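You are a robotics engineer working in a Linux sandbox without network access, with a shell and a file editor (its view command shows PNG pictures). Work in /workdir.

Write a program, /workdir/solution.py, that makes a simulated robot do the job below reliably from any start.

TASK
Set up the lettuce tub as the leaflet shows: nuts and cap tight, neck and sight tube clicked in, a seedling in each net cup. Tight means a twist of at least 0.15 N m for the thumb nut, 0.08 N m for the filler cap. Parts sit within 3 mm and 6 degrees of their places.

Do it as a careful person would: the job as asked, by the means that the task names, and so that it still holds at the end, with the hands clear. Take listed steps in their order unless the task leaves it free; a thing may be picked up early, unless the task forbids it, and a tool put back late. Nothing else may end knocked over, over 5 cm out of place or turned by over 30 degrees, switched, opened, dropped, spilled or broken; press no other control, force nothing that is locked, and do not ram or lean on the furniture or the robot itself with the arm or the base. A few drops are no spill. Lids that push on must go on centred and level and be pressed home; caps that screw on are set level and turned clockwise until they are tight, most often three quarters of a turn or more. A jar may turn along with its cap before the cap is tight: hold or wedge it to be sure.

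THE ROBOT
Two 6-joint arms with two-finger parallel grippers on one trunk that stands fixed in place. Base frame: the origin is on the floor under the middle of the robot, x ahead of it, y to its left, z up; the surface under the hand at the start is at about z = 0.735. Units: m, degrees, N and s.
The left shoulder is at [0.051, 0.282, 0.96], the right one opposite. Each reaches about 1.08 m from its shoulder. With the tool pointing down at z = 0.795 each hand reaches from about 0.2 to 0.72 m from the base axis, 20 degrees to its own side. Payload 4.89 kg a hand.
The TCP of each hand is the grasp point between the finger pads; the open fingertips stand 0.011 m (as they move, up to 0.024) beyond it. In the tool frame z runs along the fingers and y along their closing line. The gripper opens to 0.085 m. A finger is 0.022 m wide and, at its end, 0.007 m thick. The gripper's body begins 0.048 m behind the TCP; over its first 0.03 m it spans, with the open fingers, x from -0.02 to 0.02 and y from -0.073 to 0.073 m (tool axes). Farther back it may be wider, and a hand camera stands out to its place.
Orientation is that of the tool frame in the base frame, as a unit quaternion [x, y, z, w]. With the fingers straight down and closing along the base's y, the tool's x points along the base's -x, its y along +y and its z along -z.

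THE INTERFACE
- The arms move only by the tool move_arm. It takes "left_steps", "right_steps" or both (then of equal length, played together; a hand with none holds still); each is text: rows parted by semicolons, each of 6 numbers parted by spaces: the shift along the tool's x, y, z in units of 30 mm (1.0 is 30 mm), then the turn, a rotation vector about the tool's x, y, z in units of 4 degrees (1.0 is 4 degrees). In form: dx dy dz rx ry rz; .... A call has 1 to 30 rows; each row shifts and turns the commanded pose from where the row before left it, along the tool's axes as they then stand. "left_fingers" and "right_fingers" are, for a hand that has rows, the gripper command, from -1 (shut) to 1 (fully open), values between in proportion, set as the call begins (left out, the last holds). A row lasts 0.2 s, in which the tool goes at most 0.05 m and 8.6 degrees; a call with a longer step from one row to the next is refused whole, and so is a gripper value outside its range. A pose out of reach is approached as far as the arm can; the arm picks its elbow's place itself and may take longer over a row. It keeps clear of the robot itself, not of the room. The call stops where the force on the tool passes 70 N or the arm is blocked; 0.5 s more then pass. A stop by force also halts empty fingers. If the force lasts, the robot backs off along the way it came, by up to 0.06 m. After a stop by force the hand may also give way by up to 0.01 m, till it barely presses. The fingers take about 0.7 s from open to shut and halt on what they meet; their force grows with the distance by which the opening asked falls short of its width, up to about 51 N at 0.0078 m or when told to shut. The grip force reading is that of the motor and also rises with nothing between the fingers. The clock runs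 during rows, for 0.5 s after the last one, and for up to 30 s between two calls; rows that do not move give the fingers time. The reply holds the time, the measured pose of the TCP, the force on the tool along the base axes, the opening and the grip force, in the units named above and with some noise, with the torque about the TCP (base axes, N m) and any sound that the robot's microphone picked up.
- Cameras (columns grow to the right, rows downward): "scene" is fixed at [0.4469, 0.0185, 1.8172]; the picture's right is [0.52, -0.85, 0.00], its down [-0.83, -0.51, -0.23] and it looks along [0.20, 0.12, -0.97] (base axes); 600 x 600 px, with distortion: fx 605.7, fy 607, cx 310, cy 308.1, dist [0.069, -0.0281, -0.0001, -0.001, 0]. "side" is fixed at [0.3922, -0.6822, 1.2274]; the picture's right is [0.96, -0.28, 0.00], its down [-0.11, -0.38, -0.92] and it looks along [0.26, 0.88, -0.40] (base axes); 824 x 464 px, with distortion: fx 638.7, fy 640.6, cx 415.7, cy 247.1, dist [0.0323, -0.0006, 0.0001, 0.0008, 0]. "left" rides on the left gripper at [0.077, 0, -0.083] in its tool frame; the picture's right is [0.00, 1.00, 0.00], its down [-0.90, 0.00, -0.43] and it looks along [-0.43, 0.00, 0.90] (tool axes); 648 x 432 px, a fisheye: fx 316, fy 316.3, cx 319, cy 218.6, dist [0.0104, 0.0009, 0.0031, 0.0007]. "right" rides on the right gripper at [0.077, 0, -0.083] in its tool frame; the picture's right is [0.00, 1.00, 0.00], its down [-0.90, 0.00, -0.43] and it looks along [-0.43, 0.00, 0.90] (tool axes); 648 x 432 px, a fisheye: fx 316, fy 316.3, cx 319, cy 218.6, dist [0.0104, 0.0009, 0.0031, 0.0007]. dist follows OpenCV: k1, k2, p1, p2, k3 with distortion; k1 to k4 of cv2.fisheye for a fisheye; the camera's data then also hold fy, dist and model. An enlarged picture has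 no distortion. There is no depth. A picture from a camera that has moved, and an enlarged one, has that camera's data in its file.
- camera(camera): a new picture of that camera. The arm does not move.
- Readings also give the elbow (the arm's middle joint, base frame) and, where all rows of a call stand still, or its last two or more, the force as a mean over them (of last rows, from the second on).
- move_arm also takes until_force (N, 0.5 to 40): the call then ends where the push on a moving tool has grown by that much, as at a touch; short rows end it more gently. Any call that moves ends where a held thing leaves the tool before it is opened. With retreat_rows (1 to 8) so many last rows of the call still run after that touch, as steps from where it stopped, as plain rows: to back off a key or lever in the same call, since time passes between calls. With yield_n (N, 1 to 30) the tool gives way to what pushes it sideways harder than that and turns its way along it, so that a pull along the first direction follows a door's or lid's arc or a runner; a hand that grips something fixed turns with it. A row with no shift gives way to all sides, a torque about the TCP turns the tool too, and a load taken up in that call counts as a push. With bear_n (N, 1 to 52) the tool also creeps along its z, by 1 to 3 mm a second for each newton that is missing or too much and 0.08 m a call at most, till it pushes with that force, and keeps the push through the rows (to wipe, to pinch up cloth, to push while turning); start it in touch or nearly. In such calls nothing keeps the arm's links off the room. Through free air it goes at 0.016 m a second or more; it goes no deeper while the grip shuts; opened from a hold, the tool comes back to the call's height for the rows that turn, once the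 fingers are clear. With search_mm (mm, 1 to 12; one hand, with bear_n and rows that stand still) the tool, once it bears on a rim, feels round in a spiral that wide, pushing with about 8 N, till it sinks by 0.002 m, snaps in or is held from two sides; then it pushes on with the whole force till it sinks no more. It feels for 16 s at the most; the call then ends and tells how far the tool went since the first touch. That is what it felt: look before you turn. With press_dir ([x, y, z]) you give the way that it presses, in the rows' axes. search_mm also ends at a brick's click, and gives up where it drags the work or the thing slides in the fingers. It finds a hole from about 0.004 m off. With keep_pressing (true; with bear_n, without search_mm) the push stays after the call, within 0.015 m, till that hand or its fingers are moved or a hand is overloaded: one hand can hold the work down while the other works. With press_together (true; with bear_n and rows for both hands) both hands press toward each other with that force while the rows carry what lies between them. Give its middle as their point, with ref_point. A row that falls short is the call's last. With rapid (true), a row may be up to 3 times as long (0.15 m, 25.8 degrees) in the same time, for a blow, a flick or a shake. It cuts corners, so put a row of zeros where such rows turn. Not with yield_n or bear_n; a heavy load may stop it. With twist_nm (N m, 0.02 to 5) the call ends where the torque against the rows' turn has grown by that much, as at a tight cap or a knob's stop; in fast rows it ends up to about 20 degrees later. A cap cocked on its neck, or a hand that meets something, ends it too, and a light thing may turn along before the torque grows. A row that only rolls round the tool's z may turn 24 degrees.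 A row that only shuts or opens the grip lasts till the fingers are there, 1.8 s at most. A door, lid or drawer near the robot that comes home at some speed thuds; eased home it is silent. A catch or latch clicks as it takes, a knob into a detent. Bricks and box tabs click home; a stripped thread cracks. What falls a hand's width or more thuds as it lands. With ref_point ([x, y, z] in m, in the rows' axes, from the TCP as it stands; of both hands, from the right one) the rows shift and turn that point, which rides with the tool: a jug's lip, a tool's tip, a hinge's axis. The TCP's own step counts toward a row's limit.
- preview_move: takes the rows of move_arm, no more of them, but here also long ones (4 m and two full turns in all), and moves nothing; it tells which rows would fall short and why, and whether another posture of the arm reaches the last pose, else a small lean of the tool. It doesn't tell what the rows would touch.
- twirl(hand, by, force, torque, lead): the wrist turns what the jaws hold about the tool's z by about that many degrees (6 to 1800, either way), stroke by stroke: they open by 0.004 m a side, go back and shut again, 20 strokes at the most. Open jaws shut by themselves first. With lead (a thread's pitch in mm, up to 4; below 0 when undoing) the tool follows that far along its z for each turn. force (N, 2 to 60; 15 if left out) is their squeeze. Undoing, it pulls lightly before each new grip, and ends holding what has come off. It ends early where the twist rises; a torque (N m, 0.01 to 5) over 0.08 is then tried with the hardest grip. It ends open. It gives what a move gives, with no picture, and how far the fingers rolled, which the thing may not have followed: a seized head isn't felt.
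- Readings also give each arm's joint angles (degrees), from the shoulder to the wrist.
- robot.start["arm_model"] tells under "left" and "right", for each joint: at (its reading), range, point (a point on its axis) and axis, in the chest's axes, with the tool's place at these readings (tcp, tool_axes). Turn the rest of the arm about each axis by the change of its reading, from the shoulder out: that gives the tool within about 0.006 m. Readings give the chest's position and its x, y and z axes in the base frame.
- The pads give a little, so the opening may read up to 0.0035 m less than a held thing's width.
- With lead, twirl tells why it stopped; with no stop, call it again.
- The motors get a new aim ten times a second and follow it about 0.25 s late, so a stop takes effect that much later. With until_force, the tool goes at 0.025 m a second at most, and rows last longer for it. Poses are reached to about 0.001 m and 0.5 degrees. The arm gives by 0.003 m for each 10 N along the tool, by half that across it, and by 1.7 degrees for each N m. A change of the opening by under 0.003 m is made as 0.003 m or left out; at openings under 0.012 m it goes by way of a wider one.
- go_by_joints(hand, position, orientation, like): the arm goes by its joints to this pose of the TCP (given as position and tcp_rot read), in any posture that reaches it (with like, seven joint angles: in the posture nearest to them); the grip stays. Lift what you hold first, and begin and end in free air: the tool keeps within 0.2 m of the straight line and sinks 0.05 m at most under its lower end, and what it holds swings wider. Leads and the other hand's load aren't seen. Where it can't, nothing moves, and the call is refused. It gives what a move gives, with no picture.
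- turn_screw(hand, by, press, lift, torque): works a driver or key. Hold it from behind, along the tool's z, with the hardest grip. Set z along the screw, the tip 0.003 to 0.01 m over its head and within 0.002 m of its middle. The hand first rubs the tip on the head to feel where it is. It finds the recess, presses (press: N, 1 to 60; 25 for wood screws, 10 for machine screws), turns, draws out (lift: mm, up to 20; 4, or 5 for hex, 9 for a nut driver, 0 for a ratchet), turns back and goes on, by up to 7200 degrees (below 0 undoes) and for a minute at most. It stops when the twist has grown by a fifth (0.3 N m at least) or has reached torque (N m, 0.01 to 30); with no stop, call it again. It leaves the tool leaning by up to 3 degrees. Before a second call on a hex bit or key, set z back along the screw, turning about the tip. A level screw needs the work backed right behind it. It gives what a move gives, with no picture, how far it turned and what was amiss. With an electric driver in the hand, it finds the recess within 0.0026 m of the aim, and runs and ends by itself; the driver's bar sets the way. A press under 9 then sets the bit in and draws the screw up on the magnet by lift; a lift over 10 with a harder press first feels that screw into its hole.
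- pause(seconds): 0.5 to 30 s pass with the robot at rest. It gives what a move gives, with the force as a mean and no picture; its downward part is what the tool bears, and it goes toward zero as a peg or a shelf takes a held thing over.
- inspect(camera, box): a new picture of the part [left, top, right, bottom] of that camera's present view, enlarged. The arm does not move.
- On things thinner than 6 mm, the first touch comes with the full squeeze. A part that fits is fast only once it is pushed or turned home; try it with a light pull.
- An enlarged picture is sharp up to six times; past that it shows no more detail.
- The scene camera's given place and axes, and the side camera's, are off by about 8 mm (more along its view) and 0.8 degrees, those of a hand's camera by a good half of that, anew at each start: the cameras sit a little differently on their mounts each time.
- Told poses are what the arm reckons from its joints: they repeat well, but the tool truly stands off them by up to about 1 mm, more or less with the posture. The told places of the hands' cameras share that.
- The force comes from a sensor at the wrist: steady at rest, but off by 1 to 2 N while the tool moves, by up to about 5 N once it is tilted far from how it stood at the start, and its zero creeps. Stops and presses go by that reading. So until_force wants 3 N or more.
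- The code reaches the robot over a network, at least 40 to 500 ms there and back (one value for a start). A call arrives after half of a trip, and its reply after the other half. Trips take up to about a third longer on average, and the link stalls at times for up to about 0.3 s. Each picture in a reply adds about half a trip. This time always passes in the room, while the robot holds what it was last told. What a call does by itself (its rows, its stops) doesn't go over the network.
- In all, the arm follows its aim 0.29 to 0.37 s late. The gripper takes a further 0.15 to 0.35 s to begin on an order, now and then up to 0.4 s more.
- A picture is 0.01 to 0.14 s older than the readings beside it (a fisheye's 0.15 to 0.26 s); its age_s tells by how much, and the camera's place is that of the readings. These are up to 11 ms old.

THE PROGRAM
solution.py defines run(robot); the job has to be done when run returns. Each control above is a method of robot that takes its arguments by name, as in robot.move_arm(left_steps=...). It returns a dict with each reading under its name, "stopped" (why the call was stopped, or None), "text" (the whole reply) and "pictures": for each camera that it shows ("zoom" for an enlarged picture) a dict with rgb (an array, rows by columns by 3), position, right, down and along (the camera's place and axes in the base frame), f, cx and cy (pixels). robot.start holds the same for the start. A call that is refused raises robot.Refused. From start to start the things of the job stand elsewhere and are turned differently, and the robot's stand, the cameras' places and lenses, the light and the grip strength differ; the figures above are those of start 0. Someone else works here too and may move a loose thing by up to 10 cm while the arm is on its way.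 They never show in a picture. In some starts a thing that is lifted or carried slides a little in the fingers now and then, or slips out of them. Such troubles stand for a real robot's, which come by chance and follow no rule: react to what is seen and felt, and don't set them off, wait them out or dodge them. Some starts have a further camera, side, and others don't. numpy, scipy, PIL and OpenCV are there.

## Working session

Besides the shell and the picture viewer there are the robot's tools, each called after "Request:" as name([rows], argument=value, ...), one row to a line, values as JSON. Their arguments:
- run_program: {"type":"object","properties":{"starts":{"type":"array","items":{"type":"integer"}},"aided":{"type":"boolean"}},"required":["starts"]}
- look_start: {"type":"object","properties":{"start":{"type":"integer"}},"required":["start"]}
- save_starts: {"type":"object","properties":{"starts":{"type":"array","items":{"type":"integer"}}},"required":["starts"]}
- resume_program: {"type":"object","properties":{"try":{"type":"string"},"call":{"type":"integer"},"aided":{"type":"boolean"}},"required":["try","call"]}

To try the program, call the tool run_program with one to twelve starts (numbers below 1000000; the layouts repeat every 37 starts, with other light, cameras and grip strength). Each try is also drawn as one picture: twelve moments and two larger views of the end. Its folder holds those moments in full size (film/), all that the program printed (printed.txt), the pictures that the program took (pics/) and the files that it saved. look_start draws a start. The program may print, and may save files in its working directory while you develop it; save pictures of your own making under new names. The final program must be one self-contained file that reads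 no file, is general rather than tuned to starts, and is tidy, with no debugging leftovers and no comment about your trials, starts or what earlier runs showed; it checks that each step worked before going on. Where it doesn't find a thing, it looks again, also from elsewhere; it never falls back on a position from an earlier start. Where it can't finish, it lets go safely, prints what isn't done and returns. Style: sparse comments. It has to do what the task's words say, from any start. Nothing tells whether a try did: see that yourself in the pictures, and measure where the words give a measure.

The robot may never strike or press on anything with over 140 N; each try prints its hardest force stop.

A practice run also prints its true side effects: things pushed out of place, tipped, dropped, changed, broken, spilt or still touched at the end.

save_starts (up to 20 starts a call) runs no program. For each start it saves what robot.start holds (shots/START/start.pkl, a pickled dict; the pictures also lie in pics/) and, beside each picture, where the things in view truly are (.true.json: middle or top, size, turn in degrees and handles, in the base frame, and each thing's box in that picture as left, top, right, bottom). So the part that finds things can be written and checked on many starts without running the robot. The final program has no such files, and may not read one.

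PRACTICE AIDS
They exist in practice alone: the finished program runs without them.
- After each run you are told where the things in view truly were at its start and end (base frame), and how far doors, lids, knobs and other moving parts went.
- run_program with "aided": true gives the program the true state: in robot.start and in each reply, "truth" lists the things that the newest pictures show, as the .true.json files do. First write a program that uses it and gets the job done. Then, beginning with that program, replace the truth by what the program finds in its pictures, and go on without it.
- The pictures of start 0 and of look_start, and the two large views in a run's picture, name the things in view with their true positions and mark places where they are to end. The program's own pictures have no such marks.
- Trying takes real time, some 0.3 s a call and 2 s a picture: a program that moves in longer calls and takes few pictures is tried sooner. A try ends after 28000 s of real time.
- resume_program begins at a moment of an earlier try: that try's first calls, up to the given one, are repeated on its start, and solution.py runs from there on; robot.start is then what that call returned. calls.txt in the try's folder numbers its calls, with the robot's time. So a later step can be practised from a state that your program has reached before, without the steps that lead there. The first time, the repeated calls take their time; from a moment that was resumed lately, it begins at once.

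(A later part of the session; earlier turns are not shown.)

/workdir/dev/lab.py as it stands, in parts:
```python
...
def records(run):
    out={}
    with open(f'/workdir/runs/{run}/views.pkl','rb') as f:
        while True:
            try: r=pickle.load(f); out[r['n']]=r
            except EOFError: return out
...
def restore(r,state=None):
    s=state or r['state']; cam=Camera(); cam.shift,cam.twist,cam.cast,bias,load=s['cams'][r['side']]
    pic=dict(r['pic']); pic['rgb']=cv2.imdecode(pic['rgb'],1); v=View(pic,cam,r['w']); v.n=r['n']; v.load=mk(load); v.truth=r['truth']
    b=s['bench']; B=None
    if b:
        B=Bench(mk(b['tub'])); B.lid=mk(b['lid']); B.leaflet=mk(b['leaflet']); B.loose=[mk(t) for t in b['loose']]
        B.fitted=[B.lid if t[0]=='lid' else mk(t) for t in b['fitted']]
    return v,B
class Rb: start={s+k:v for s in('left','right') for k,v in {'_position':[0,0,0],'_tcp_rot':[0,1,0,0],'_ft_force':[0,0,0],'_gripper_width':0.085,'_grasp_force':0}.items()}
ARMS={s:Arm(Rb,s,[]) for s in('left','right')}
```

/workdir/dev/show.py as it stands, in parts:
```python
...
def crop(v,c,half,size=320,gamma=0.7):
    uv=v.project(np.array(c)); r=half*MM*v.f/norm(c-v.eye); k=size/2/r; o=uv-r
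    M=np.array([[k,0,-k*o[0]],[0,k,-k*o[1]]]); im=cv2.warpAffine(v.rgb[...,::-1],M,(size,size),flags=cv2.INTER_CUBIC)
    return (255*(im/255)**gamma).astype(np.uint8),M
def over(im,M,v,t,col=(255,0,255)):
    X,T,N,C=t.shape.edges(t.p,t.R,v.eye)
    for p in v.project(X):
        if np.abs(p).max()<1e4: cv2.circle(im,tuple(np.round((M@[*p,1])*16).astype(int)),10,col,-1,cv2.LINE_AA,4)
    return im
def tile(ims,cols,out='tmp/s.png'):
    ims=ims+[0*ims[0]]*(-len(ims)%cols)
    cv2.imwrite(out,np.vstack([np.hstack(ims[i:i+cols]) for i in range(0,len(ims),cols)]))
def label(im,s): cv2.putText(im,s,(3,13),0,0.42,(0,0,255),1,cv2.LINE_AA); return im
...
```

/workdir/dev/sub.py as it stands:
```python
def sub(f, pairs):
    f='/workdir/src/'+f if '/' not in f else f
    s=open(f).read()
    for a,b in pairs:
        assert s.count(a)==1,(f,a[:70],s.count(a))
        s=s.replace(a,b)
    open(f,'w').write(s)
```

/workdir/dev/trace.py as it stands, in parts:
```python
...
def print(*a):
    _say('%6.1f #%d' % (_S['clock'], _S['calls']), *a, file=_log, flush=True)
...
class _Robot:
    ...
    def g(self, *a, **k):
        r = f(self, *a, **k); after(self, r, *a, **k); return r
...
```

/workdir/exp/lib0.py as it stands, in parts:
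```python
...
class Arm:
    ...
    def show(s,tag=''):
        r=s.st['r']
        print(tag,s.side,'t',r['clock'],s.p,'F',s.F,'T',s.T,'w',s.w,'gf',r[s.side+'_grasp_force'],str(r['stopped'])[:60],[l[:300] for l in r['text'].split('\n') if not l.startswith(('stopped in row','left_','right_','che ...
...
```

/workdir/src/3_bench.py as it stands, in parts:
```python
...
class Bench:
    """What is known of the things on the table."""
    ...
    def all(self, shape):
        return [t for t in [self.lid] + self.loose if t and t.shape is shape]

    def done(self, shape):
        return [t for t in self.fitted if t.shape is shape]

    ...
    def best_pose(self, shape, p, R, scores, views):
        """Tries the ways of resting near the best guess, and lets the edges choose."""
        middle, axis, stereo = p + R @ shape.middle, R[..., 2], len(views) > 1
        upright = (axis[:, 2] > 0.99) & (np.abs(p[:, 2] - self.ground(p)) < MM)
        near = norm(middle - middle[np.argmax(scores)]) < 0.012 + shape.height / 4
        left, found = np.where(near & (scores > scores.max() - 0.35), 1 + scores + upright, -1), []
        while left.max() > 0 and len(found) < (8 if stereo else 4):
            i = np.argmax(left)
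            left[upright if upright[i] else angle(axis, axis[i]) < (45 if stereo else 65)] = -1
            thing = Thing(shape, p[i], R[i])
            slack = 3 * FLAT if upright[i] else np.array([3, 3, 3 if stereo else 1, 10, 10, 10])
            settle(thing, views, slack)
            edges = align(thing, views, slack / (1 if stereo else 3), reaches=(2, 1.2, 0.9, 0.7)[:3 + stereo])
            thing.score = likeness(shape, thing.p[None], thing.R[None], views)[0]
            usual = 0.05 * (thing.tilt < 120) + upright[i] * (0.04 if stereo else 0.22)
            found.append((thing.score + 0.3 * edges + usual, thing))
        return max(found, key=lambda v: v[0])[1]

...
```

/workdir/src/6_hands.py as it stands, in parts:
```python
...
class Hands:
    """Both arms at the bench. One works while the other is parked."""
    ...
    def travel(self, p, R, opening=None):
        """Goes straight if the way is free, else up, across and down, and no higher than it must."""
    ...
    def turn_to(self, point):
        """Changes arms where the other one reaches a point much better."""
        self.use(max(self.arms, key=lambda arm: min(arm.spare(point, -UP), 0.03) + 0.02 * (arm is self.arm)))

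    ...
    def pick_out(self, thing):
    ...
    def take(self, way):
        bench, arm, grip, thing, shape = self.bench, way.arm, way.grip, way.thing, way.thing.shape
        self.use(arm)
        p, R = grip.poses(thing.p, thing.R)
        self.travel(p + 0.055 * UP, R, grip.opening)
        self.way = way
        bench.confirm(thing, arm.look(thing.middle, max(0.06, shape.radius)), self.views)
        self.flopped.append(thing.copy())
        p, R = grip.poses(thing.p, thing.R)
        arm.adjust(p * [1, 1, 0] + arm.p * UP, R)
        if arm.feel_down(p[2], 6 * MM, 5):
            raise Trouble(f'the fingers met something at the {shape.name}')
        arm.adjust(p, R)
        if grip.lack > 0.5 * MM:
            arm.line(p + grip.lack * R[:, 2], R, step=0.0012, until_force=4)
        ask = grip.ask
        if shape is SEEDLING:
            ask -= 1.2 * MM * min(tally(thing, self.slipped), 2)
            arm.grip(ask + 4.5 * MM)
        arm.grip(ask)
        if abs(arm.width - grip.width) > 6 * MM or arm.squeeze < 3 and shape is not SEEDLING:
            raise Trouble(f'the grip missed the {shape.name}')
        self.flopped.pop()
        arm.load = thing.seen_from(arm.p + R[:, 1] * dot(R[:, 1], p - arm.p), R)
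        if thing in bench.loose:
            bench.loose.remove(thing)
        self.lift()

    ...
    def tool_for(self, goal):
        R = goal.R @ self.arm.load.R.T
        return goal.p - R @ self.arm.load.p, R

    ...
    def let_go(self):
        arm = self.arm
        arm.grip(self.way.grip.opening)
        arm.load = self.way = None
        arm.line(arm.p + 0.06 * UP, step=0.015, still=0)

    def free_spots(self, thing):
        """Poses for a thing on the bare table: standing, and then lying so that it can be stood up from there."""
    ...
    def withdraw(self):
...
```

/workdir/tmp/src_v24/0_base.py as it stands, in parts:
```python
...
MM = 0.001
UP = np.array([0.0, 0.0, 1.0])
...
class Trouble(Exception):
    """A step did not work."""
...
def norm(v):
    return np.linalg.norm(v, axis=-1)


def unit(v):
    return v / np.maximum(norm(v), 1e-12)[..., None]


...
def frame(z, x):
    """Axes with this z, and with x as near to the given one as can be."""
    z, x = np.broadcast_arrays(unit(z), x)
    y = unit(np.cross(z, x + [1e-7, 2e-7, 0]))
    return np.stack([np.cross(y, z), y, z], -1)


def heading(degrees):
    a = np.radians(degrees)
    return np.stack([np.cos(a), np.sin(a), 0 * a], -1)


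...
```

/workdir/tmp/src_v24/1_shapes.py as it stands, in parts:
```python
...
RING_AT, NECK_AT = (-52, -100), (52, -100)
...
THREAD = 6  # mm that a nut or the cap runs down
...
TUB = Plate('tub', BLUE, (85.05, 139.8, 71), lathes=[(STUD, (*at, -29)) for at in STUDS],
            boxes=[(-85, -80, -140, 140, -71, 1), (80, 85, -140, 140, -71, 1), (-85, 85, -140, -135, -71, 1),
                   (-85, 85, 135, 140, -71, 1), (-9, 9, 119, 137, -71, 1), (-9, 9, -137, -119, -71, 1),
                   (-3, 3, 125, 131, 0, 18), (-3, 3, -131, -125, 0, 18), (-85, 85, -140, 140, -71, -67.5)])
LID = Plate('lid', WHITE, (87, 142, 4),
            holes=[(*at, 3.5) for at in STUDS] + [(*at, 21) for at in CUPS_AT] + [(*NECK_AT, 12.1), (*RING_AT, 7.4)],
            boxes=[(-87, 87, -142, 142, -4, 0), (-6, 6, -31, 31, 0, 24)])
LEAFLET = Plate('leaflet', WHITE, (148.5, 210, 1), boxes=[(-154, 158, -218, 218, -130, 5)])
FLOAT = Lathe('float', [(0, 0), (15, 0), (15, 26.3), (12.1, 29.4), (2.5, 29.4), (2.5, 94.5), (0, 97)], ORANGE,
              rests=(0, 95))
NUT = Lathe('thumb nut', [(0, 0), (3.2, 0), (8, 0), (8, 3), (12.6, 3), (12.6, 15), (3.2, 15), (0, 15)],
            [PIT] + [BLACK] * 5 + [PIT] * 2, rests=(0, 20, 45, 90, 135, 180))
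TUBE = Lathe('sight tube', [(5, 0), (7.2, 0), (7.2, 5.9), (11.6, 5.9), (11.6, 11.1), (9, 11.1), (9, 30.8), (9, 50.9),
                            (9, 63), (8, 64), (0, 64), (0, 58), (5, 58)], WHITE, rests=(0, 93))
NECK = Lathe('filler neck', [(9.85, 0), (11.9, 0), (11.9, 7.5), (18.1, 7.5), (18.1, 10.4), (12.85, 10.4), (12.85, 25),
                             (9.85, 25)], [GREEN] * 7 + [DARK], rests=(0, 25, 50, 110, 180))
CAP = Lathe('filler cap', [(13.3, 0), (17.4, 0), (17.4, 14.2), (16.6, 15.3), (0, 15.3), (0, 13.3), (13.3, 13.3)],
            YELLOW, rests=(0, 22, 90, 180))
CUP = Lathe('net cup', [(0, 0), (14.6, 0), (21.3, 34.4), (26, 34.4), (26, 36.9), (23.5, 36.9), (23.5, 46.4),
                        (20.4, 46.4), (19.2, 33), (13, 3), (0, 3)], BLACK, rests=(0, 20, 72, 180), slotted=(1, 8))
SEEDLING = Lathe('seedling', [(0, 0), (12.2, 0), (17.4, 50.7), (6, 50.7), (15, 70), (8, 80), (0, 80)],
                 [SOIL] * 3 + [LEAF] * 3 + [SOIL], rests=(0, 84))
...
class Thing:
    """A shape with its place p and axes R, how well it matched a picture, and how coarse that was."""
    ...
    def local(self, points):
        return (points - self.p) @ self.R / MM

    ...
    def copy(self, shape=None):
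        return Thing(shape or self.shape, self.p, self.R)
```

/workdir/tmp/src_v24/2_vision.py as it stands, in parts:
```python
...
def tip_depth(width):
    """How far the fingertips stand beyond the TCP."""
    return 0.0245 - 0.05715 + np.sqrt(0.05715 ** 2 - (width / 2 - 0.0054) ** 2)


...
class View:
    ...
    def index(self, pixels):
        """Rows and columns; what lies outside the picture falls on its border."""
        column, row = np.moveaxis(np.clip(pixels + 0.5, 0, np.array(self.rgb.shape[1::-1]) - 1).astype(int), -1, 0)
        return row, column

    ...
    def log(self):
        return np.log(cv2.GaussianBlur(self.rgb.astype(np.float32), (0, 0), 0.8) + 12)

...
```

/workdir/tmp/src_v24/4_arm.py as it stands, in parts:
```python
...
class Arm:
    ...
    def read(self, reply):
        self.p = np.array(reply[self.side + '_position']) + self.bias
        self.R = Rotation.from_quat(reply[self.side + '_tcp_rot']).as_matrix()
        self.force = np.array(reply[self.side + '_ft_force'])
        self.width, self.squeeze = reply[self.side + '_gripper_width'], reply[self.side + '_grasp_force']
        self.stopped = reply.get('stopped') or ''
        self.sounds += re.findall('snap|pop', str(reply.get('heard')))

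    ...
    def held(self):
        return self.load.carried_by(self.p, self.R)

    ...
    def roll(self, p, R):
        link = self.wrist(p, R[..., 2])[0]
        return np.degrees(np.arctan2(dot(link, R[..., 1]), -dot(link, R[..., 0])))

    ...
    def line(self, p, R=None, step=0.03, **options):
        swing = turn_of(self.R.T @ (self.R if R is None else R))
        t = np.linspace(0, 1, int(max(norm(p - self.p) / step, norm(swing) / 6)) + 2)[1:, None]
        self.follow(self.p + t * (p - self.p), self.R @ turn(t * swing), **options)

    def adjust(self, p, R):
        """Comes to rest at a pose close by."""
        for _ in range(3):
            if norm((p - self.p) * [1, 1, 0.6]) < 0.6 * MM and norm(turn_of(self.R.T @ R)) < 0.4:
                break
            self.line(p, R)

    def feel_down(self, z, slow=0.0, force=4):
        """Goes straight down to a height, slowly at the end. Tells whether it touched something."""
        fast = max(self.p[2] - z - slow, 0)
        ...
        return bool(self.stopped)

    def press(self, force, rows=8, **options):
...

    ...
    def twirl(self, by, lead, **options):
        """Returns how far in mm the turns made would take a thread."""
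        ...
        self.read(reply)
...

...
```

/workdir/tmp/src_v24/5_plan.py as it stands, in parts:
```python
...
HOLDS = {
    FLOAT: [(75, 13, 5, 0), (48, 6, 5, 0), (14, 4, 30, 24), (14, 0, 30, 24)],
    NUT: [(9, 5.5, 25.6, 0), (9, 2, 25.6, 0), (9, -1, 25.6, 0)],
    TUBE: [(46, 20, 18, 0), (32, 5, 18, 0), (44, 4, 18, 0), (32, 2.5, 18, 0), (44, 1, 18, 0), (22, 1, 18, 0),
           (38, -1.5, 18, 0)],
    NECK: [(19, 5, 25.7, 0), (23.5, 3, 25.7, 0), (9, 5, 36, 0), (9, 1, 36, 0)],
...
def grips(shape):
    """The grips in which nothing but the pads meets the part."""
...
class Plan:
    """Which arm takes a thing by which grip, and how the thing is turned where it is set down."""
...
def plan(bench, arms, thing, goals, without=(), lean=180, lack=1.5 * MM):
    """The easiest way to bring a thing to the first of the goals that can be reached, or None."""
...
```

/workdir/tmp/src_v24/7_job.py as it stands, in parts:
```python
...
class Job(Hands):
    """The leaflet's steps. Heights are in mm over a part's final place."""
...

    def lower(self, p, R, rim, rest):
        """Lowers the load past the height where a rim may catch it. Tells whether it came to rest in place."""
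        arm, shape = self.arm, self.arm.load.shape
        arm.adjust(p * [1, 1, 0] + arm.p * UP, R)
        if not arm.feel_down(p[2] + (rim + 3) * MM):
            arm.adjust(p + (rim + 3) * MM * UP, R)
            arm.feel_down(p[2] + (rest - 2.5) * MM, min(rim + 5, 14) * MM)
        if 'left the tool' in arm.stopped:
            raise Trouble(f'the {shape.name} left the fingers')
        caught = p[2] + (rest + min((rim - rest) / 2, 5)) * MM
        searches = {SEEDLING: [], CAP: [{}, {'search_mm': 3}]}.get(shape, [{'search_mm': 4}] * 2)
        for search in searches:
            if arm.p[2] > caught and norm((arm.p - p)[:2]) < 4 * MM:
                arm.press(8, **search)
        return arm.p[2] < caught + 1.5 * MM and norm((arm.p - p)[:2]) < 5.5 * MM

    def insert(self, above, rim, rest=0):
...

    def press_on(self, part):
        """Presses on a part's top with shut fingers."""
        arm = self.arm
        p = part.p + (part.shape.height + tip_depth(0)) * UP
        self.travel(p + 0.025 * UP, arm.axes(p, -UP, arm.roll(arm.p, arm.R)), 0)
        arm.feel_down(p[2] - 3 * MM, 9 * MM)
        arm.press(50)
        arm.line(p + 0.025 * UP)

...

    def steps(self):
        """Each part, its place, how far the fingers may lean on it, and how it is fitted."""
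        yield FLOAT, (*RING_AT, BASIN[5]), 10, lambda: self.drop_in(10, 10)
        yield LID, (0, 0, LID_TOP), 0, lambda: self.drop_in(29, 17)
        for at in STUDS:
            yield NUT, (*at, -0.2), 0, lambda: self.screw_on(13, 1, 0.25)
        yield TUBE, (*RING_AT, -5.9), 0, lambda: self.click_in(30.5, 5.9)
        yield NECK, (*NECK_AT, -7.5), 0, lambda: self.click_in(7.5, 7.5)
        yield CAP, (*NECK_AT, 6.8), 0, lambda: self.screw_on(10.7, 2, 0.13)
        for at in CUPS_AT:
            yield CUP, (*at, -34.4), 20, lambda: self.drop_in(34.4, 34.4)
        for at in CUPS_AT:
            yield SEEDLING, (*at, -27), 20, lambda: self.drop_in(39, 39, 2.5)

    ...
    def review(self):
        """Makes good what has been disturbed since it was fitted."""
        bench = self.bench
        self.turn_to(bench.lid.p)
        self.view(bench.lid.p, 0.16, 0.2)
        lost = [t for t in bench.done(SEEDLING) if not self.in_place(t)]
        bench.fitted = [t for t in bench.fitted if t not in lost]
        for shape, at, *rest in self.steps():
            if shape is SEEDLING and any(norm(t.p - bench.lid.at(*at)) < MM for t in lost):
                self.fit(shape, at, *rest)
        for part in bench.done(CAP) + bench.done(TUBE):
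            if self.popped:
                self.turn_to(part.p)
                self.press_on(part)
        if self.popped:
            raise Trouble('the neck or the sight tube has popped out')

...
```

Request:
resume_program(try="024_start43", call=261)

```text
start 43: the program ran to its end; ended at 846 s after 8 calls; force stops 0; side effects: none; picture: runs/030_start43/film.png
truly, at the start (base frame, m): level float middle [0.574, -0.177, 0.749], turned -90.0 degrees; holed tub lid middle [0.805, 0.46, 0.77], turned 0.0 degrees; net cup middle [0.735, -0.041, 0.767], turned 86.0 degrees; lettuce seedling middle [0.93, 0.354, 0.786], turned -90.0 degrees; net cup middle [0.76, -0.12, 0.767], turned -90.0 degrees; lettuce seedling middle [0.931, 0.284, 0.786], turned -23.0 degrees; net cup middle [0.76, -0.205, 0.767], turned -90.0 degrees; lettuce seedling middle [0.931, 0.216, 0.786], turned 44.0 degrees; net cup middle [0.845, -0.035, 0.767], turned -90.0 degrees; lettuce seedling middle [0.93, 0.146, 0.786], turned 111.0 degrees; net cup middle [0.845, -0.12, 0.767], turned -90.0 degrees; lettuce seedling middle [0.929, 0.075, 0.786], turned 178.0 degrees; net cup middle [0.845, -0.205, 0.767], turned -90.0 degrees; lettuce seedling middle [0.929, 0.004, 0.786], turned -115.0 degrees; thumb nut middle [0.504, -0.163, 0.742], turned -32.0 degrees; thumb nut middle [0.684, -0.236, 0.751], turned -68.0 degrees
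truly, at the end (base frame, m): level float middle [0.709, 0.079, 0.796], turned -105.0 degrees; holed tub lid middle [0.76, 0.181, 0.83], turned -90.0 degrees; net cup middle [0.735, -0.041, 0.767], turned 86.0 degrees; lettuce seedling middle [0.93, 0.354, 0.786], turned -90.0 degrees; net cup middle [0.76, -0.12, 0.767], turned -90.0 degrees; lettuce seedling middle [0.931, 0.284, 0.786], turned -23.0 degrees; net cup middle [0.76, -0.205, 0.767], turned -90.0 degrees; lettuce seedling middle [0.931, 0.216, 0.786], turned 44.0 degrees; net cup middle [0.845, -0.035, 0.767], turned -90.0 degrees; lettuce seedling middle [0.93, 0.146, 0.786], turned 111.0 degrees; net cup middle [0.845, -0.12, 0.767], turned -90.0 degrees; lettuce seedling middle [0.929, 0.075, 0.786], turned 178.0 degrees; net cup middle [0.845, -0.205, 0.767], turned -90.0 degrees; lettuce seedling middle [0.93, 0.004, 0.786], turned -115.0 degrees; thumb nut middle [0.759, 0.308, 0.827], turned 6.0 degrees; thumb nut middle [0.762, 0.052, 0.827], turned -157.0 degrees
start [-0.7  0.   0. ] [ 0.3 -1.2  1.9] w34.3 ['pop'] it has come off its thread and is still held roll 46
down [  0.   -0.2 -12.7] [ 0.5  0.  -1. ] w48.0 ['pop']  roll 46
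grip [ -0.2  -0.3 -12.2] [ 0.7 -0.3 -0.3] w34.3 ['pop']  roll 46
   heard snap
press [  0.3  -0.6 -13.8] [-12.9   4.4  50.4] w34.3 ['pop', 'snap']  roll 46
open [  0.7  -0.5 -13.5] [ 0.7 -0.4 -0.7] w48.0 ['pop', 'snap']  roll 46
up [-0.5 -0.8  2.1] [ 0.5  0.1 -1.1] w48.0 ['pop', 'snap']  roll 45
```

```bash
cd /workdir
python3 - <<'EOF'
exec(open('dev/sub.py').read())
sub('4_arm.py',[("        self.force = np.array(reply[self.side + '_ft_force'])\n","        self.torque = np.array(reply[self.side + '_wrist_torque'])\n")])
s=open('src/7_job.py').read()
a=s.index("    def press_on(self"); b=s.index("    def steps(self")
s=s[:a]+'''    def press_home(self, shape):
        """Presses on the flange of the neck or the sight tube; a push on the cap does not click the neck in."""
        arm, p, width = self.arm, self.bench.done(shape)[0].p, HOLDS[CAP if shape is NECK else shape][0][2] * MM
        arm.grip(width + 13 * MM)
        arm.adjust(p * [1, 1, 0] + arm.p * UP, arm.R)
        arm.feel_down(p[2] + 12.5 * MM + tip_depth(width))
        arm.grip(width - 3 * MM)
        arm.press(50)
        arm.grip(width + 13 * MM)
        arm.line(arm.p + 0.04 * UP, step=0.045)

    def screw_on(self, rim, pitch, torque):
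        arm, grip, goal, gone = self.arm, self.way.grip, self.way.goal, 0
        self.sounds.clear()
        self.insert(rim, rim, THREAD)
        for _ in range(8):
            if self.popped:
                self.press_home(NECK)
                arm.adjust(goal.p + (grip.p[2] + THREAD / 2 * MM) * UP, arm.R)
                gone = 0.8 * THREAD
            elif norm((goal.p - arm.p)[:2]) > 2 * MM and goal.shape is NUT:
                arm.grip(grip.opening)
                arm.adjust(goal.p + (grip.p[2] + max(THREAD - gone, 0) * MM) * UP, arm.R)
            gone += arm.twirl(1800, pitch, torque=torque)
            if (arm.stopped or gone > 2 * THREAD) and not self.popped:
                break
        if 'torque asked' in arm.stopped and gone > 0.75 * THREAD or self.popped:
            return self.let_go()
        for _ in range(4):
            arm.twirl(-1800, -pitch)
            if arm.stopped:
                break
        arm.grip(grip.ask)
        raise Trouble(f'the {goal.shape.name} did not run down its thread')

'''+s[b:]
open('src/7_job.py','w').write(s)
sub('7_job.py',[("""        searches = {SEEDLING: [], CAP: [{}, {'search_mm': 3}]}.get(shape, [{'search_mm': 4}] * 2)
        for search in searches:
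            if arm.p[2] > caught and norm((arm.p - p)[:2]) < 4 * MM:
                arm.press(8, **search)
""","""        for _ in range({SEEDLING: 0, CAP: 6}.get(shape, 2)):
            if arm.p[2] < caught or norm((arm.p - p)[:2]) > 4.5 * MM:
                break
            if shape is CAP:
                self.tap(caught)
            else:
                arm.press(8, search_mm=4)
"""),
("""    def lower(self, p""","""    def tap(self, caught):
        \"\"\"Sets the cap down again nearer to where it bears on the neck, which a spiral search would lever out.\"\"\"
        arm = self.arm
        arm.press(8)
        if arm.p[2] > caught:
            p, R, torque = arm.p, arm.R, arm.torque
            arm.line(p + 8 * MM * UP)
            arm.adjust(p + (1.4 * unit(np.cross(UP, torque - arm.torque)) + 3 * UP) * MM, R)
            arm.feel_down(p[2] - 8 * MM, 10 * MM)

    def lower(self, p"""),
("""        for part in bench.done(CAP) + bench.done(TUBE):
            if self.popped:
                self.turn_to(part.p)
                self.press_on(part)
""","""        for part in bench.done(NECK) + bench.done(TUBE):
            if self.popped:
                self.turn_to(part.p)
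                p, sides = part.p + 0.12 * UP, frame(-UP, np.outer((1, -1), bench.lid.R[:, 1]))
                self.travel(p, sides[np.argmin(np.abs(self.arm.roll(p, sides)))])
                self.press_home(part.shape)
""")])
EOF
sed -i "s/'_ft_force':\[0,0,0\]/'_wrist_torque':[0,0,0]/" dev/lab.py; grep -n "\.force" src/*.py
cat > dev/x_resume.py <<'EOF'

# ======== experiment: goes on with the cap from a saved state ========
def run(robot):
    import glob
    np.set_printoptions(precision=1, suppress=True)
    st = pickle.loads(bytes.fromhex(STATE)); job = Job(_Robot(robot))
    SH = {s.name: s for s in (TUB, LID, LEAFLET, FLOAT, NUT, TUBE, NECK, CAP, CUP, SEEDLING)}
    mk = lambda t: Thing(SH[t[0]], np.array(t[1]), np.array(t[2]))
    b = st['bench']; B = job.bench = Bench(mk(b['tub'])); B.lid = mk(b['lid']); B.leaflet = mk(b['leaflet']); B.loose = [mk(t) for t in b['loose']]
    B.fitted = [B.lid if t[0] == 'lid' else mk(t) for t in b['fitted']]
    arm = job.arm = getattr(job, st['arm'])
    arm.camera.shift, arm.camera.twist, arm.camera.cast, arm.bias, load = st['cams'][arm.side]; arm.p = arm.p + arm.bias; arm.load = mk(load)
    goal = B.goal(CAP, (*NECK_AT, 6.8)); job.way = Plan(arm, grips(CAP)[0], goal.copy(), goal, 0)
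    job.way.grip = min((g for g in grips(CAP) if g.lean == 0), key=lambda g: g.cost)
    goal.R = arm.held.R if arm.held.tilt < 1e-3 else frame(UP, arm.held.R[:, 0])
    if job.popped:
        job.insert = lambda *a: job.sounds.append('pop'); job.screw_on(10.7, 2, 0.13)
    else:
        for k in range(10):
            p, R = job.tool_for(goal); d = (2.2 + 0.15 * k) * MM * heading(137.0 * k); print('OFFSET', d / MM)
            print('in:', job.lower(p + d, R, 10.7, THREAD), (arm.p - p) / MM, job.sounds)
            if k == 9 or job.popped: break
            arm.line(arm.p * [1, 1, 0] + (p + 22 * MM) * UP, step=0.008)
        was = job.popped; job.insert = lambda *a: job.sounds.extend(['pop'] * was); job.screw_on(10.7, 2, 0.13)
    print('done', job.sounds)
    B.fitted.append(goal); job.sounds.append('pop'); job.in_place = lambda t: True
    with suppress(Trouble): job.review()
    job.withdraw()
EOF
cat > dev/mk_resume.py <<'EOF'
import sys,pickle
exec(open('dev/lab.py').read())
print("STATE = %r" % pickle.dumps(records(sys.argv[1])[int(sys.argv[2])]['state']).hex())
EOF
python3 dev/mk_resume.py 024_start43 61 > tmp/state.py; ./build.sh dev/trace.py tmp/state.py dev/x_resume.py
```

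```text
1830 solution.py
```

Request:
resume_program(try="024_start43", call=261)

```text
start 43: the program ran to its end; ended at 980 s after 38 calls; force stops 0; side effects: none; picture: runs/031_start43/film.png
truly, at the start (base frame, m): level float middle [0.574, -0.177, 0.749], turned -90.0 degrees; holed tub lid middle [0.805, 0.46, 0.77], turned 0.0 degrees; net cup middle [0.735, -0.041, 0.767], turned 86.0 degrees; lettuce seedling middle [0.93, 0.354, 0.786], turned -90.0 degrees; net cup middle [0.76, -0.12, 0.767], turned -90.0 degrees; lettuce seedling middle [0.931, 0.284, 0.786], turned -23.0 degrees; net cup middle [0.76, -0.205, 0.767], turned -90.0 degrees; lettuce seedling middle [0.931, 0.216, 0.786], turned 44.0 degrees; net cup middle [0.845, -0.035, 0.767], turned -90.0 degrees; lettuce seedling middle [0.93, 0.146, 0.786], turned 111.0 degrees; net cup middle [0.845, -0.12, 0.767], turned -90.0 degrees; lettuce seedling middle [0.929, 0.075, 0.786], turned 178.0 degrees; net cup middle [0.845, -0.205, 0.767], turned -90.0 degrees; lettuce seedling middle [0.929, 0.004, 0.786], turned -115.0 degrees; thumb nut middle [0.504, -0.163, 0.742], turned -32.0 degrees; thumb nut middle [0.684, -0.236, 0.751], turned -68.0 degrees
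truly, at the end (base frame, m): level float middle [0.709, 0.08, 0.796], turned -106.0 degrees; holed tub lid middle [0.761, 0.181, 0.83], turned -90.0 degrees; net cup middle [0.735, -0.041, 0.767], turned 86.0 degrees; lettuce seedling middle [0.93, 0.354, 0.786], turned -90.0 degrees; net cup middle [0.76, -0.12, 0.767], turned -90.0 degrees; lettuce seedling middle [0.931, 0.284, 0.786], turned -23.0 degrees; net cup middle [0.76, -0.205, 0.767], turned -90.0 degrees; lettuce seedling middle [0.931, 0.216, 0.786], turned 44.0 degrees; net cup middle [0.845, -0.035, 0.767], turned -90.0 degrees; lettuce seedling middle [0.93, 0.146, 0.786], turned 111.0 degrees; net cup middle [0.845, -0.12, 0.767], turned -90.0 degrees; lettuce seedling middle [0.929, 0.075, 0.786], turned 178.0 degrees; net cup middle [0.845, -0.205, 0.767], turned -90.0 degrees; lettuce seedling middle [0.93, 0.004, 0.786], turned -115.0 degrees; thumb nut middle [0.761, 0.308, 0.827], turned 6.0 degrees; thumb nut middle [0.761, 0.052, 0.827], turned -157.0 degrees
```

```bash
cd /workdir && grep -v -e adjusted runs/031_start43/log.txt | sed 's/^ *//' | cut -c1-150 | head -50
```

```text
#1 move l 1 {'fingers': 0.12} [ 51.4 -97.7  44.5] F [ 1. -0. -0.] w48.0 g0.1 
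#2 move l 3  [ 52.6 -97.6  44.5] F [ 0. -1. -0.] w48.0 g0.0 
#3 move l 6 {'until_force': 4} [ 53.4 -97.8  33.9] F [ 1. -0.  0.] w48.0 g0.1 
#4 move l 1 {'fingers': -0.25} [ 53.2 -98.   34.1] F [ 0. -0.  0.] w34.3 g20.3 
#5 move l 8 {'bear_n': 50} [ 53.  -98.6  31.8] F [-13.   3.  50.] w34.3 g20.6  HEARD 'snap'
#6 move l 1 {'fingers': 0.12} [ 53.1 -98.5  32.1] F [ 0.  0. -0.] w48.0 g0.1 
#7 move l 3  [ 53.1 -98.2  43.8] F [ 0. -0. -1.] w48.0 g0.1 
#8 move l 3  [ 53.2 -98.2  42.7] F [ 1. -0. -1.] w48.0 g0.1 
#9 move l 3  [ 53.1 -97.3  41.6] F [ 1.  0. -0.] w48.0 g0.1 
#10 twir l 1 {'by': 1800, 'lead': 2, 'force': 20, 'torque': 0.13} [ 52.1 -97.9  40.9] F [ 0. -1. -1.] w34.3 g42.1 it has come off its thread and is st
#11 move l 1 {'fingers': 0.12} [ 52.2 -97.9  41. ] F [ 0. -1. -1.] w48.0 g0.0  HEARD 'snap'
#12 move l 3  [ 53.3 -97.9  41. ] F [ 0. -0. -1.] w48.0 g0.1 
#13 move l 5 {'until_force': 4} [ 53.  -97.3  34. ] F [ 1.  0. -1.] w48.0 g0.0 
#14 move l 1 {'fingers': -0.25} [ 52.9 -97.5  34.1] F [ 1. -0. -1.] w34.3 g16.6 
#15 move l 8 {'bear_n': 50} [ 53.3 -97.8  31.5] F [-10.   4.  49.] w34.1 g17.2 
#16 move l 1 {'fingers': 0.12} [ 53.3 -97.8  31.9] F [ 1. -1. -1.] w48.0 g0.1 
#17 move l 3  [ 53.3 -98.7  43.9] F [-0. -0. -1.] w48.0 g0.0 
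#18 move l 3  [ 53.3 -97.5  41.7] F [ 0. -0. -0.] w48.0 g0.1 
#19 twir l 1 {'by': 1800, 'lead': 2, 'force': 20, 'torque': 0.13} [ 52.3 -97.7  38.1] F [ 1.  0. -1.] w51.3 g0.0 the twist at the wrist rose to the to
#20 move l 1 {'fingers': 0.12} [ 52.3 -97.6  38.1] F [ 1. -0. -1.] w48.0 g0.1 
#21 move l 4  [ 52.2 -97.9  98.7] F [ 1. -1. -1.] w48.0 g0.0 
943.1 #21 done ['pop', 'snap', 'pop', 'snap']
#22 move l 5 {'fingers': 1.0} [  0.1   2.  205.7] F [ 0. -0.  0.] w85.1 g0.1 
#23 view 1 bias [ 0.8 -0.4  0. ] [0.1 0.  0.1]
#24 move l 8  [ 52.5 -98.2 118.4] F [ 1. -0. -1.] w85.1 g0.1 
#25 move l 1 {'fingers': 0.12} [ 52.5 -98.1 118.5] F [ 1.  0. -1.] w48.0 g0.1 
#26 move l 20 {'until_force': 4} [ 52.6 -98.5  33.9] F [ 1.  0. -1.] w48.0 g0.1 
#27 move l 1 {'fingers': -0.25} [ 52.6 -98.5  34. ] F [ 1. -0. -1.] w34.8 g16.5 
#28 move l 8 {'bear_n': 50} [ 52.8 -98.8  28.3] F [-7.  1. 50.] w34.3 g17.6 
#29 move l 1 {'fingers': 0.12} [ 53.2 -98.9  28.5] F [ 0. -0. -0.] w47.5 g0.0 
#30 move l 3  [ 52.4 -98.2  40.8] F [ 0. -0. -1.] w47.5 g0.1 
#31 move l 8  [-51.1 -97.9 120.1] F [-0. -0. -0.] w47.5 g0.0 
#32 move l 1 {'fingers': -0.27} [-51.  -97.9 120.1] F [ 0. -1. -0.] w31.7 g0.0 
#33 move l 20 {'until_force': 4} [-50.8 -98.3  37.1] F [ 1. -1. -0.] w31.7 g0.2 
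#34 move l 1 {'fingers': -0.65} [-50.9 -98.3  37.1] F [ 1. -0. -0.] w17.6 g16.5 
#35 move l 8 {'bear_n': 50} [-50.8 -98.4  33.9] F [-11.   2.  49.] w17.6 g17.6 
#36 move l 1 {'fingers': -0.27} [-50.8 -98.4  34.1] F [ 0.  0. -1.] w31.2 g0.0 
#37 move l 3  [-51.1 -98.1  48.5] F [ 0. -1. -0.] w31.2 g0.0 
#38 move l 16 {'fingers': 1.0} [-393.5  327.   263.5] F [ 0. -1. -1.] w85.1 g0.0 
```

Request:
resume_program(try="024_start43", call=248)

```text
start 43: the program ran to its end; ended at 1023 s after 129 calls; force stops 0; side effects: none; picture: runs/032_start43/film.png
truly, at the start (base frame, m): level float middle [0.574, -0.177, 0.749], turned -90.0 degrees; holed tub lid middle [0.805, 0.46, 0.77], turned 0.0 degrees; net cup middle [0.735, -0.041, 0.767], turned 86.0 degrees; lettuce seedling middle [0.93, 0.354, 0.786], turned -90.0 degrees; net cup middle [0.76, -0.12, 0.767], turned -90.0 degrees; lettuce seedling middle [0.931, 0.284, 0.786], turned -23.0 degrees; net cup middle [0.76, -0.205, 0.767], turned -90.0 degrees; lettuce seedling middle [0.931, 0.216, 0.786], turned 44.0 degrees; net cup middle [0.845, -0.035, 0.767], turned -90.0 degrees; lettuce seedling middle [0.93, 0.146, 0.786], turned 111.0 degrees; net cup middle [0.845, -0.12, 0.767], turned -90.0 degrees; lettuce seedling middle [0.929, 0.075, 0.786], turned 178.0 degrees; net cup middle [0.845, -0.205, 0.767], turned -90.0 degrees; lettuce seedling middle [0.929, 0.004, 0.786], turned -115.0 degrees; thumb nut middle [0.504, -0.163, 0.742], turned -32.0 degrees; thumb nut middle [0.684, -0.236, 0.751], turned -68.0 degrees
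truly, at the end (base frame, m): level float middle [0.709, 0.078, 0.796], turned -105.0 degrees; holed tub lid middle [0.761, 0.18, 0.83], turned -90.0 degrees; net cup middle [0.736, -0.041, 0.767], turned 86.0 degrees; lettuce seedling middle [0.931, 0.353, 0.786], turned -90.0 degrees; net cup middle [0.761, -0.12, 0.767], turned -90.0 degrees; lettuce seedling middle [0.932, 0.284, 0.786], turned -23.0 degrees; net cup middle [0.761, -0.205, 0.767], turned -90.0 degrees; lettuce seedling middle [0.931, 0.215, 0.786], turned 44.0 degrees; net cup middle [0.846, -0.035, 0.767], turned -90.0 degrees; lettuce seedling middle [0.93, 0.146, 0.786], turned 111.0 degrees; net cup middle [0.846, -0.12, 0.767], turned -90.0 degrees; lettuce seedling middle [0.929, 0.075, 0.786], turned 178.0 degrees; net cup middle [0.846, -0.205, 0.767], turned -90.0 degrees; lettuce seedling middle [0.93, 0.004, 0.786], turned -115.0 degrees; thumb nut middle [0.762, 0.307, 0.827], turned 6.0 degrees; thumb nut middle [0.762, 0.051, 0.827], turned -157.0 degrees
```

```bash
cd /workdir && grep -E "^ +#(10|19) " runs/031_start43/log.txt | cut -c100-260; grep -e OFFSET -e "in:" -e "bear_n': 8" -e twir -e HEARD -e done runs/032_start43/log.txt | sed -e 's/^ *//' -e "s/{'by.*0.13}//" -e "s/move l 8 {'bear_n': 8}/P/" | cut -c1-190
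```

```text
. -1. -1.] w34.3 g42.1 it has come off its thread and is still held fingers rolled: 185.0 strokes: 3 HEARD 'pop'
.  0. -1.] w51.3 g0.0 the twist at the wrist rose to the torque asked for fingers rolled: 664.0 strokes: 7
0.0 #0 OFFSET [2.2 0.  0. ]
#4 P [ 55.6 -97.8  50.5] F [-1. -0.  7.] w34.8 g41.8 
#8 P [ 53.5 -97.9  45.7] F [-6.  1.  8.] w34.8 g41.5 
802.7 #8 in: True [ 0.2 -0.1  6. ] []
#9 move l 5  [ 54.4 -97.7  57.1] F [-0. -1. -2.] w34.8 g41.9  HEARD 'pop'
804.4 #9 OFFSET [-1.7  1.6  0. ]
#14 P [ 51.7 -96.8  53.6] F [-1.  0.  8.] w34.8 g41.3 
#19 P [ 50.8 -97.2  53.2] F [-1.  0.  8.] w34.8 g42.0 
#23 P [ 49.6 -97.4  53.4] F [1. 1. 8.] w34.8 g41.4 
#29 P [ 49.8 -99.6  53.3] F [ 2. -0.  8.] w34.8 g41.5 
#32 P [ 49.8 -99.7  53.3] F [-1.  0.  7.] w34.8 g41.0 
846.5 #36 in: False [-4.4 -2.1 13.8] ['pop']
#47 twir l 1  [ 53.4 -97.6  42.1] F [ 1. -0. -1.] w0.0 g34.7 the jaws are shut, and hold nothing fingers rolled: 0.0 strokes: 0
#55 twir l 1  [ 53.1 -96.8  41.8] F [ 1. -1. -1.] w0.0 g32.4 the jaws are shut, and hold nothing fingers rolled: 0.0 strokes: 0
#64 twir l 1  [ 53.3 -97.9  42.3] F [ 0. -1.  0.] w0.0 g31.7 the jaws are shut, and hold nothing fingers rolled: 0.0 strokes: 0
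#73 twir l 1  [ 52.7 -98.1  41.9] F [ 0. -0. -1.] w0.0 g31.2 the jaws are shut, and hold nothing fingers rolled: 0.0 strokes: 0
#82 twir l 1  [ 53.2 -98.1  42.1] F [ 0. -0. -1.] w0.0 g31.3 the jaws are shut, and hold nothing fingers rolled: 0.0 strokes: 0
#90 twir l 1  [ 52.8 -97.5  42. ] F [ 0. -0. -1.] w0.0 g33.0 the jaws are shut, and hold nothing fingers rolled: 0.0 strokes: 0
#100 twir l 1  [ 52.5 -97.9  42. ] F [ 1. -0. -1.] w0.0 g34.1 the jaws are shut, and hold nothing fingers rolled: 0.0 strokes: 0
#110 twir l 1  [ 53.6 -97.3  42.6] F [ 1. -0. -1.] w0.0 g31.8 the jaws are shut, and hold nothing fingers rolled: 0.0 strokes: 0
985.2 #112 done ['pop']
```

```bash
cd /workdir && python3 - <<'EOF'
exec(open('dev/sub.py').read())
sub('7_job.py',[("p[2] + 12.5 * MM + tip_depth(width))\n        arm.grip(width - 3 * MM)","p[2] + 12 * MM + tip_depth(width))\n        arm.grip(width - 5 * MM)"),
("        for _ in range(8):\n            if self.popped:","        for _ in range(12):\n            if self.popped:")])
EOF
dev/b.sh 024_start41 49 215 165 | grep -v -e "fingers:" | head -70
```

```text
#50 DROPPED float 13 21 [ -69.1 -130.3 75.1]
#51 Trying again: the hand did not arrive (dropped: the held thing left the tool).
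#58 inplace float@[ -52. -100. -66.5] t0 [ 0. -0.01 0. ] False view 23
#62 examine float@[-47. -35.5 -66.5] t0 s0.62 -> float@[-46. -34.2 -64.4] t8 s0.77 [24, 25]
#62 plan float@[-46. -34.2 -64.4] t8 s0.77 0 -> right lean 0 width 5 open 18 lack 0.0 cost 1.7 float@[-205. -60. -79.] t0
#64 confirm float@[-47.9 -32.8 -64.2] t9 s0.71 [0.23 0.46 0.08] shows 1.00
#77 examine float@[-205. -60. -79.] t0 s1.00 -> None [27, 28]
#88 examine float@[-49.1 -37. -66.5] t0 s0.73 -> float@[-50. -36.6 -66.5] t0 s0.75 [32, 33]
#88 plan float@[-50. -36.6 -66.5] t0 s0.75 0 -> left lean 0 width 5 open 18 lack 0.0 cost 1.3 float@[ -52. -100. -66.5] t0
#90 confirm float@[-49.3 -36.2 -66.5] t0 s0.65 [ 0.64 0.4 -0. ] shows 1.00
#106 inplace float@[ -52.1 -100. -66.5] t0 [-0.07 -0.03 0. ] False view 35
#106 Trying again: the float does not show in its place.
#110 inplace float@[ -52. -100.1 -66.5] t0 [-0.05 -0.07 -0. ] False view 37
#114 examine float@[-49. -35.8 -66.5] t0 s0.74 -> float@[-45.6 -36.1 -63.5] t12 s0.81 [38, 39]
#114 plan float@[-45.6 -36.1 -63.5] t12 s0.81 0 -> left lean 0 width 5 open 18 lack 0.0 cost 1.7 float@[-205. -60. -79.] t0
#116 confirm float@[-44.6 -35.3 -63.1] t13 s0.52 [ 0.27 -1.52 0.17] shows 1.00
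#131 examine float@[-205. -60. -79.] t0 s1.00 -> None [41, 42]
#141 examine float@[-51.6 -36.9 -66.5] t0 s0.78 -> float@[-51.6 -36.9 -66.5] t0 s0.78 [46, 47]
#141 plan float@[-51.6 -36.9 -66.5] t0 s0.78 0 -> left lean 0 width 5 open 18 lack 0.0 cost 1.3 float@[ -52. -100. -66.5] t0
#143 confirm float@[-52.2 -35.7 -66.5] t0 s0.69 [-0.57 1.17 0. ] shows 1.00
#154 inplace float@[ -52. -100. -66.5] t0 [ 0.03 0.04 -0. ] False view 49
#154 Trying again: the float does not show in its place.
#158 inplace float@[ -52. -100. -66.5] t0 [ 0.02 0.01 -0. ] False view 51
#162 examine float@[-48.6 -35.8 -66.5] t0 s0.77 -> float@[-47.1 -36.9 -66.5] t0 s0.75 [52, 53]
#162 plan float@[-47.1 -36.9 -66.5] t0 s0.75 0 -> left lean 0 width 5 open 18 lack 0.0 cost 1.3 float@[ -52. -100. -66.5] t0
#164 confirm float@[-45.9 -37.7 -66.5] t0 s0.72 [ 1.2 -0.82 0. ] shows 1.00
#180 inplace float@[ -52.1 -100.1 -66.5] t0 [-0.12 -0.05 -0. ] False view 55
#180 Trying again: the float does not show in its place.
#184 inplace float@[-52. -99.8 -66.5] t0 [ 0.03 0.16 -0. ] False view 57
#188 examine float@[-47.1 -37.8 -66.5] t0 s0.76 -> float@[-51.8 -36.1 -66.5] t0 s0.87 [58, 59]
#188 plan float@[-51.8 -36.1 -66.5] t0 s0.87 0 -> left lean 0 width 5 open 18 lack 0.0 cost 1.3 float@[ -52. -100. -66.5] t0
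#190 confirm float@[-51.4 -35.1 -66.5] t0 s0.65 [ 0.37 1.05 -0. ] shows 1.00
#212 inplace float@[ -52. -100. -66.5] t0 [-0. -0.03 0. ] False view 61
#212 Trying again: the float does not show in its place.
```

```bash
cd /workdir && cat > dev/t_ov.py <<'EOF'
# t_ov.py RUN half n..: crops with the loose things known after each view
exec(open('dev/show.py').read().split("if __name__")[0])
R=records(sys.argv[1]); ims=[]
for n in map(int,sys.argv[3:]):
    v,B=restore(R[n],R[min(n+1,max(R))]['state']); im,M=crop(v,R[n]['centre'],float(sys.argv[2]),320,0.8)
    for t in B.loose: over(im,M,v,t)
    ims.append(label(im,str(n)))
tile(ims,4)
EOF
python3 dev/t_ov.py 024_start41 80 24 25 26 33; awk '/#(6[4-9]|7[0-3]|9[0-9]|10[0-2]) /' runs/024_start41/log.txt | grep move | cut -c1-130 | sed 's/^ *//'
```

```text
#65 move r 3  [-49.7 -45.6  76.6] F [-0.  0.  1.] w17.6 g0.0 
#66 move r 16 {'until_force': 5} [-48.9 -45.2  20.8] F [-0.  0.  1.] w17.6 g0.1 
#67 move r 3  [-49.9 -45.5  20.8] F [-1. -0.  1.] w17.6 g0.0 
#68 move r 1 {'fingers': -1.0} [-49.9 -45.5  20.7] F [-1.  0.  1.] w0.0 g31.0 
#69 move r 4  [-50.1 -45.5  46. ] F [-1. -0. -0.] w0.0 g31.6 
#70 move r 18  [-205.   -61.1   37.5] F [-0.  1.  0.] w0.0 g31.5 
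#71 move r 15 {'until_force': 3} [-205.   -61.2    2.2] F [-0.  0.  1.] w0.0 g31.4 
#72 move r 1 {'fingers': -0.58} [-205.   -61.2    2.2] F [-0.  0.  0.] w18.0 g0.1 
#73 move r 4  [-204.2  -61.1   62.2] F [ 0.  0. -1.] w18.0 g0.1 
#91 move l 3  [-49.7 -36.8  75. ] F [ 0.  0. -0.] w18.4 g0.2 
#92 move l 3  [-49.  -35.4  74.8] F [0. 0. 0.] w18.4 g0.0 
#93 move l 3  [-49.5 -36.9  74.9] F [ 0.  0. -0.] w18.4 g0.0 
#94 move l 16 {'until_force': 5} [-49.8 -36.6  19.7] F [0. 0. 0.] w18.4 g0.1 
#95 move l 3  [-48.9 -36.3  20. ] F [0. 0. 0.] w18.4 g0.1 
#96 move l 1 {'fingers': -1.0} [-48.9 -36.3  20. ] F [ 0. -0.  0.] w0.0 g28.2 
#97 move l 4  [-49.1 -36.4  44. ] F [1. 0. 0.] w0.0 g27.5 
#98 move l 14  [-51.6 -99.4  42.2] F [ 0. -0.  0.] w0.0 g27.8 
#99 move l 3  [ -51.7 -100.1   42.3] F [0. 0. 0.] w0.0 g27.8 
#100 move l 3  [ -51.6 -100.1   42.3] F [0. 1. 0.] w0.0 g27.5 
#101 move l 5 {'until_force': 4} [ -51.4 -100.1   32.7] F [0. 0. 0.] w0.0 g28.3 
#102 move l 12 {'until_force': 4} [-51.5 -99.9  17.2] F [0. 0. 0.] w0.0 g27.5 
```

View /workdir/tmp/s.png

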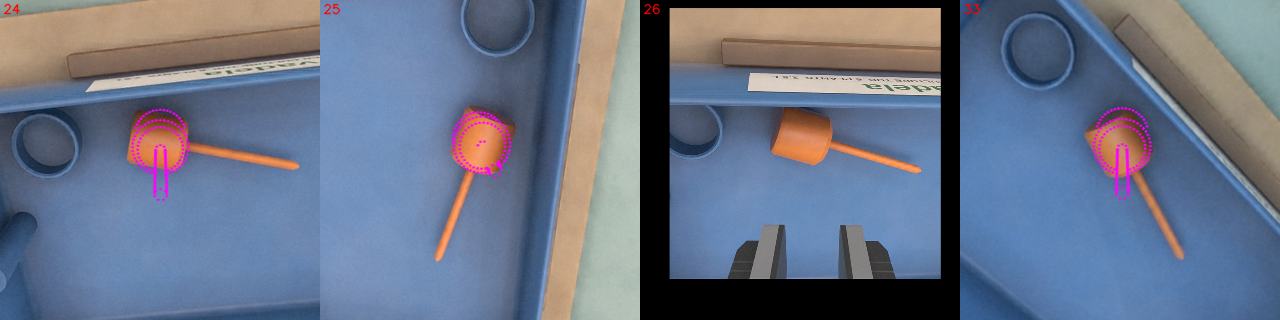

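```bash
cd /workdir && grep -h -A12 "confirm float" runs/02[0234]_start*/log.txt | grep "fingers': -1.0" | grep -o "w[0-9.]* " | sort | uniq -c | tr '\n' ' '; python3 - <<'EOF'
exec(open('dev/sub.py').read())
sub('3_bench.py',[("< 0.012 + shape.height / 4\n","< (0.07 if shape is FLOAT else 0.012 + shape.height / 4)\n")])
sub('6_hands.py',[("if abs(arm.width - grip.width) > 6 * MM or arm.squeeze","if abs(arm.width - grip.width) > min(6 * MM, 0.7 * grip.width) or arm.squeeze")])
EOF
cat > dev/t_float.py <<'EOF'
exec(open('dev/lab.py').read())
import re
for run in sorted(sum([glob.glob(f'runs/{p}_start*') for p in sys.argv[1:]],[])):
    run=run[5:]; ex=[l for l in open(f'runs/{run}/log.txt') if 'examine float' in l][:5]
    R=records(run); out=[]
    for l in ex:
        n=int(re.findall(r'(\d+)\]$',l.strip())[0]); r=R[n]; V=[restore(R[n-1],r['state'])[0]]; v,B=restore(r); V.append(v)
        tr=[t for t in (r['truth'] or R[n-1]['truth'] or []) if 'float' in t['name']] if not isinstance(r['truth'],dict) else []
        H=Hands.__new__(Hands); H.bench,H.views,H.left,H.right=B,V,ARMS['left'],ARMS['right']; H.arm=H.left
        t=H.pick_out(min(B.all(FLOAT),key=lambda x:norm(x.middle-r['centre'])))
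        w=t and t.tilt>1 and B.tub.local(t.p)[0]>-90 and abs(B.tub.local(t.p)[1])<140 and plan(B,H.arms,t,H.free_spots(t))
        out.append('%d:%s'%(n,t and 't%.0f s%.2f e%s%s'%(t.tilt,t.score,'%.0f'%(norm(t.middle-tr[0]['centre'])/MM) if tr else '?',' grip %d'%w.grip.lean if w else ' NOGRIP' if w is None else '')))
    print(run,*out,sep=' | ',flush=True)
EOF
python3 dev/t_float.py 022 023 024
```

```text
     16 w0.0       10 w4.7       23 w4.8        4 w4.9  022_start12 | 20:t0 s0.98 e3
022_start13 | 20:t0 s0.93 e2
022_start14 | 20:t0 s0.94 e2
022_start15 | 20:t0 s0.86 e3 | 27:None | 30:t90 s0.93 e3 | 33:t92 s0.94 e2 | 36:t0 s0.91 e3
022_start16 | 20:t0 s0.97 e1
022_start17 | 20:t0 s0.91 e2
022_start18 | 20:t0 s0.96 e3 | 30:t0 s0.96 e3
022_start19 | 20:t0 s0.96 e2
023_start38 | 20:t0 s0.91 e3
023_start40 | 20:t0 s0.88 e2 | 27:t0 s0.96 e2
023_start42 | 20:t0 s0.97 e2
023_start49 | 20:t0 s0.94 e2
023_start51 | 20:t0 s0.98 e3
023_start53 | 20:t0 s0.98 e1
024_start37 | 20:t0 s0.97 e1 | 25:t0 s0.96 e2
024_start39 | 20:t0 s0.88 e2 | 25:t0 s0.89 e2
024_start41 | 20:t0 s0.91 e1 | 25:t0 s0.77 e48 | 28:None | 33:None | 39:None
024_start43 | 20:t89 s0.98 e2 | 23:t0 s0.88 e1
024_start45 | 20:t0 s0.90 e2 | 25:None | 28:t89 s0.98 e2 | 31:t0 s0.89 e2
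024_start47 | 20:t0 s0.87 e2 | 25:t0 s0.86 e2
```

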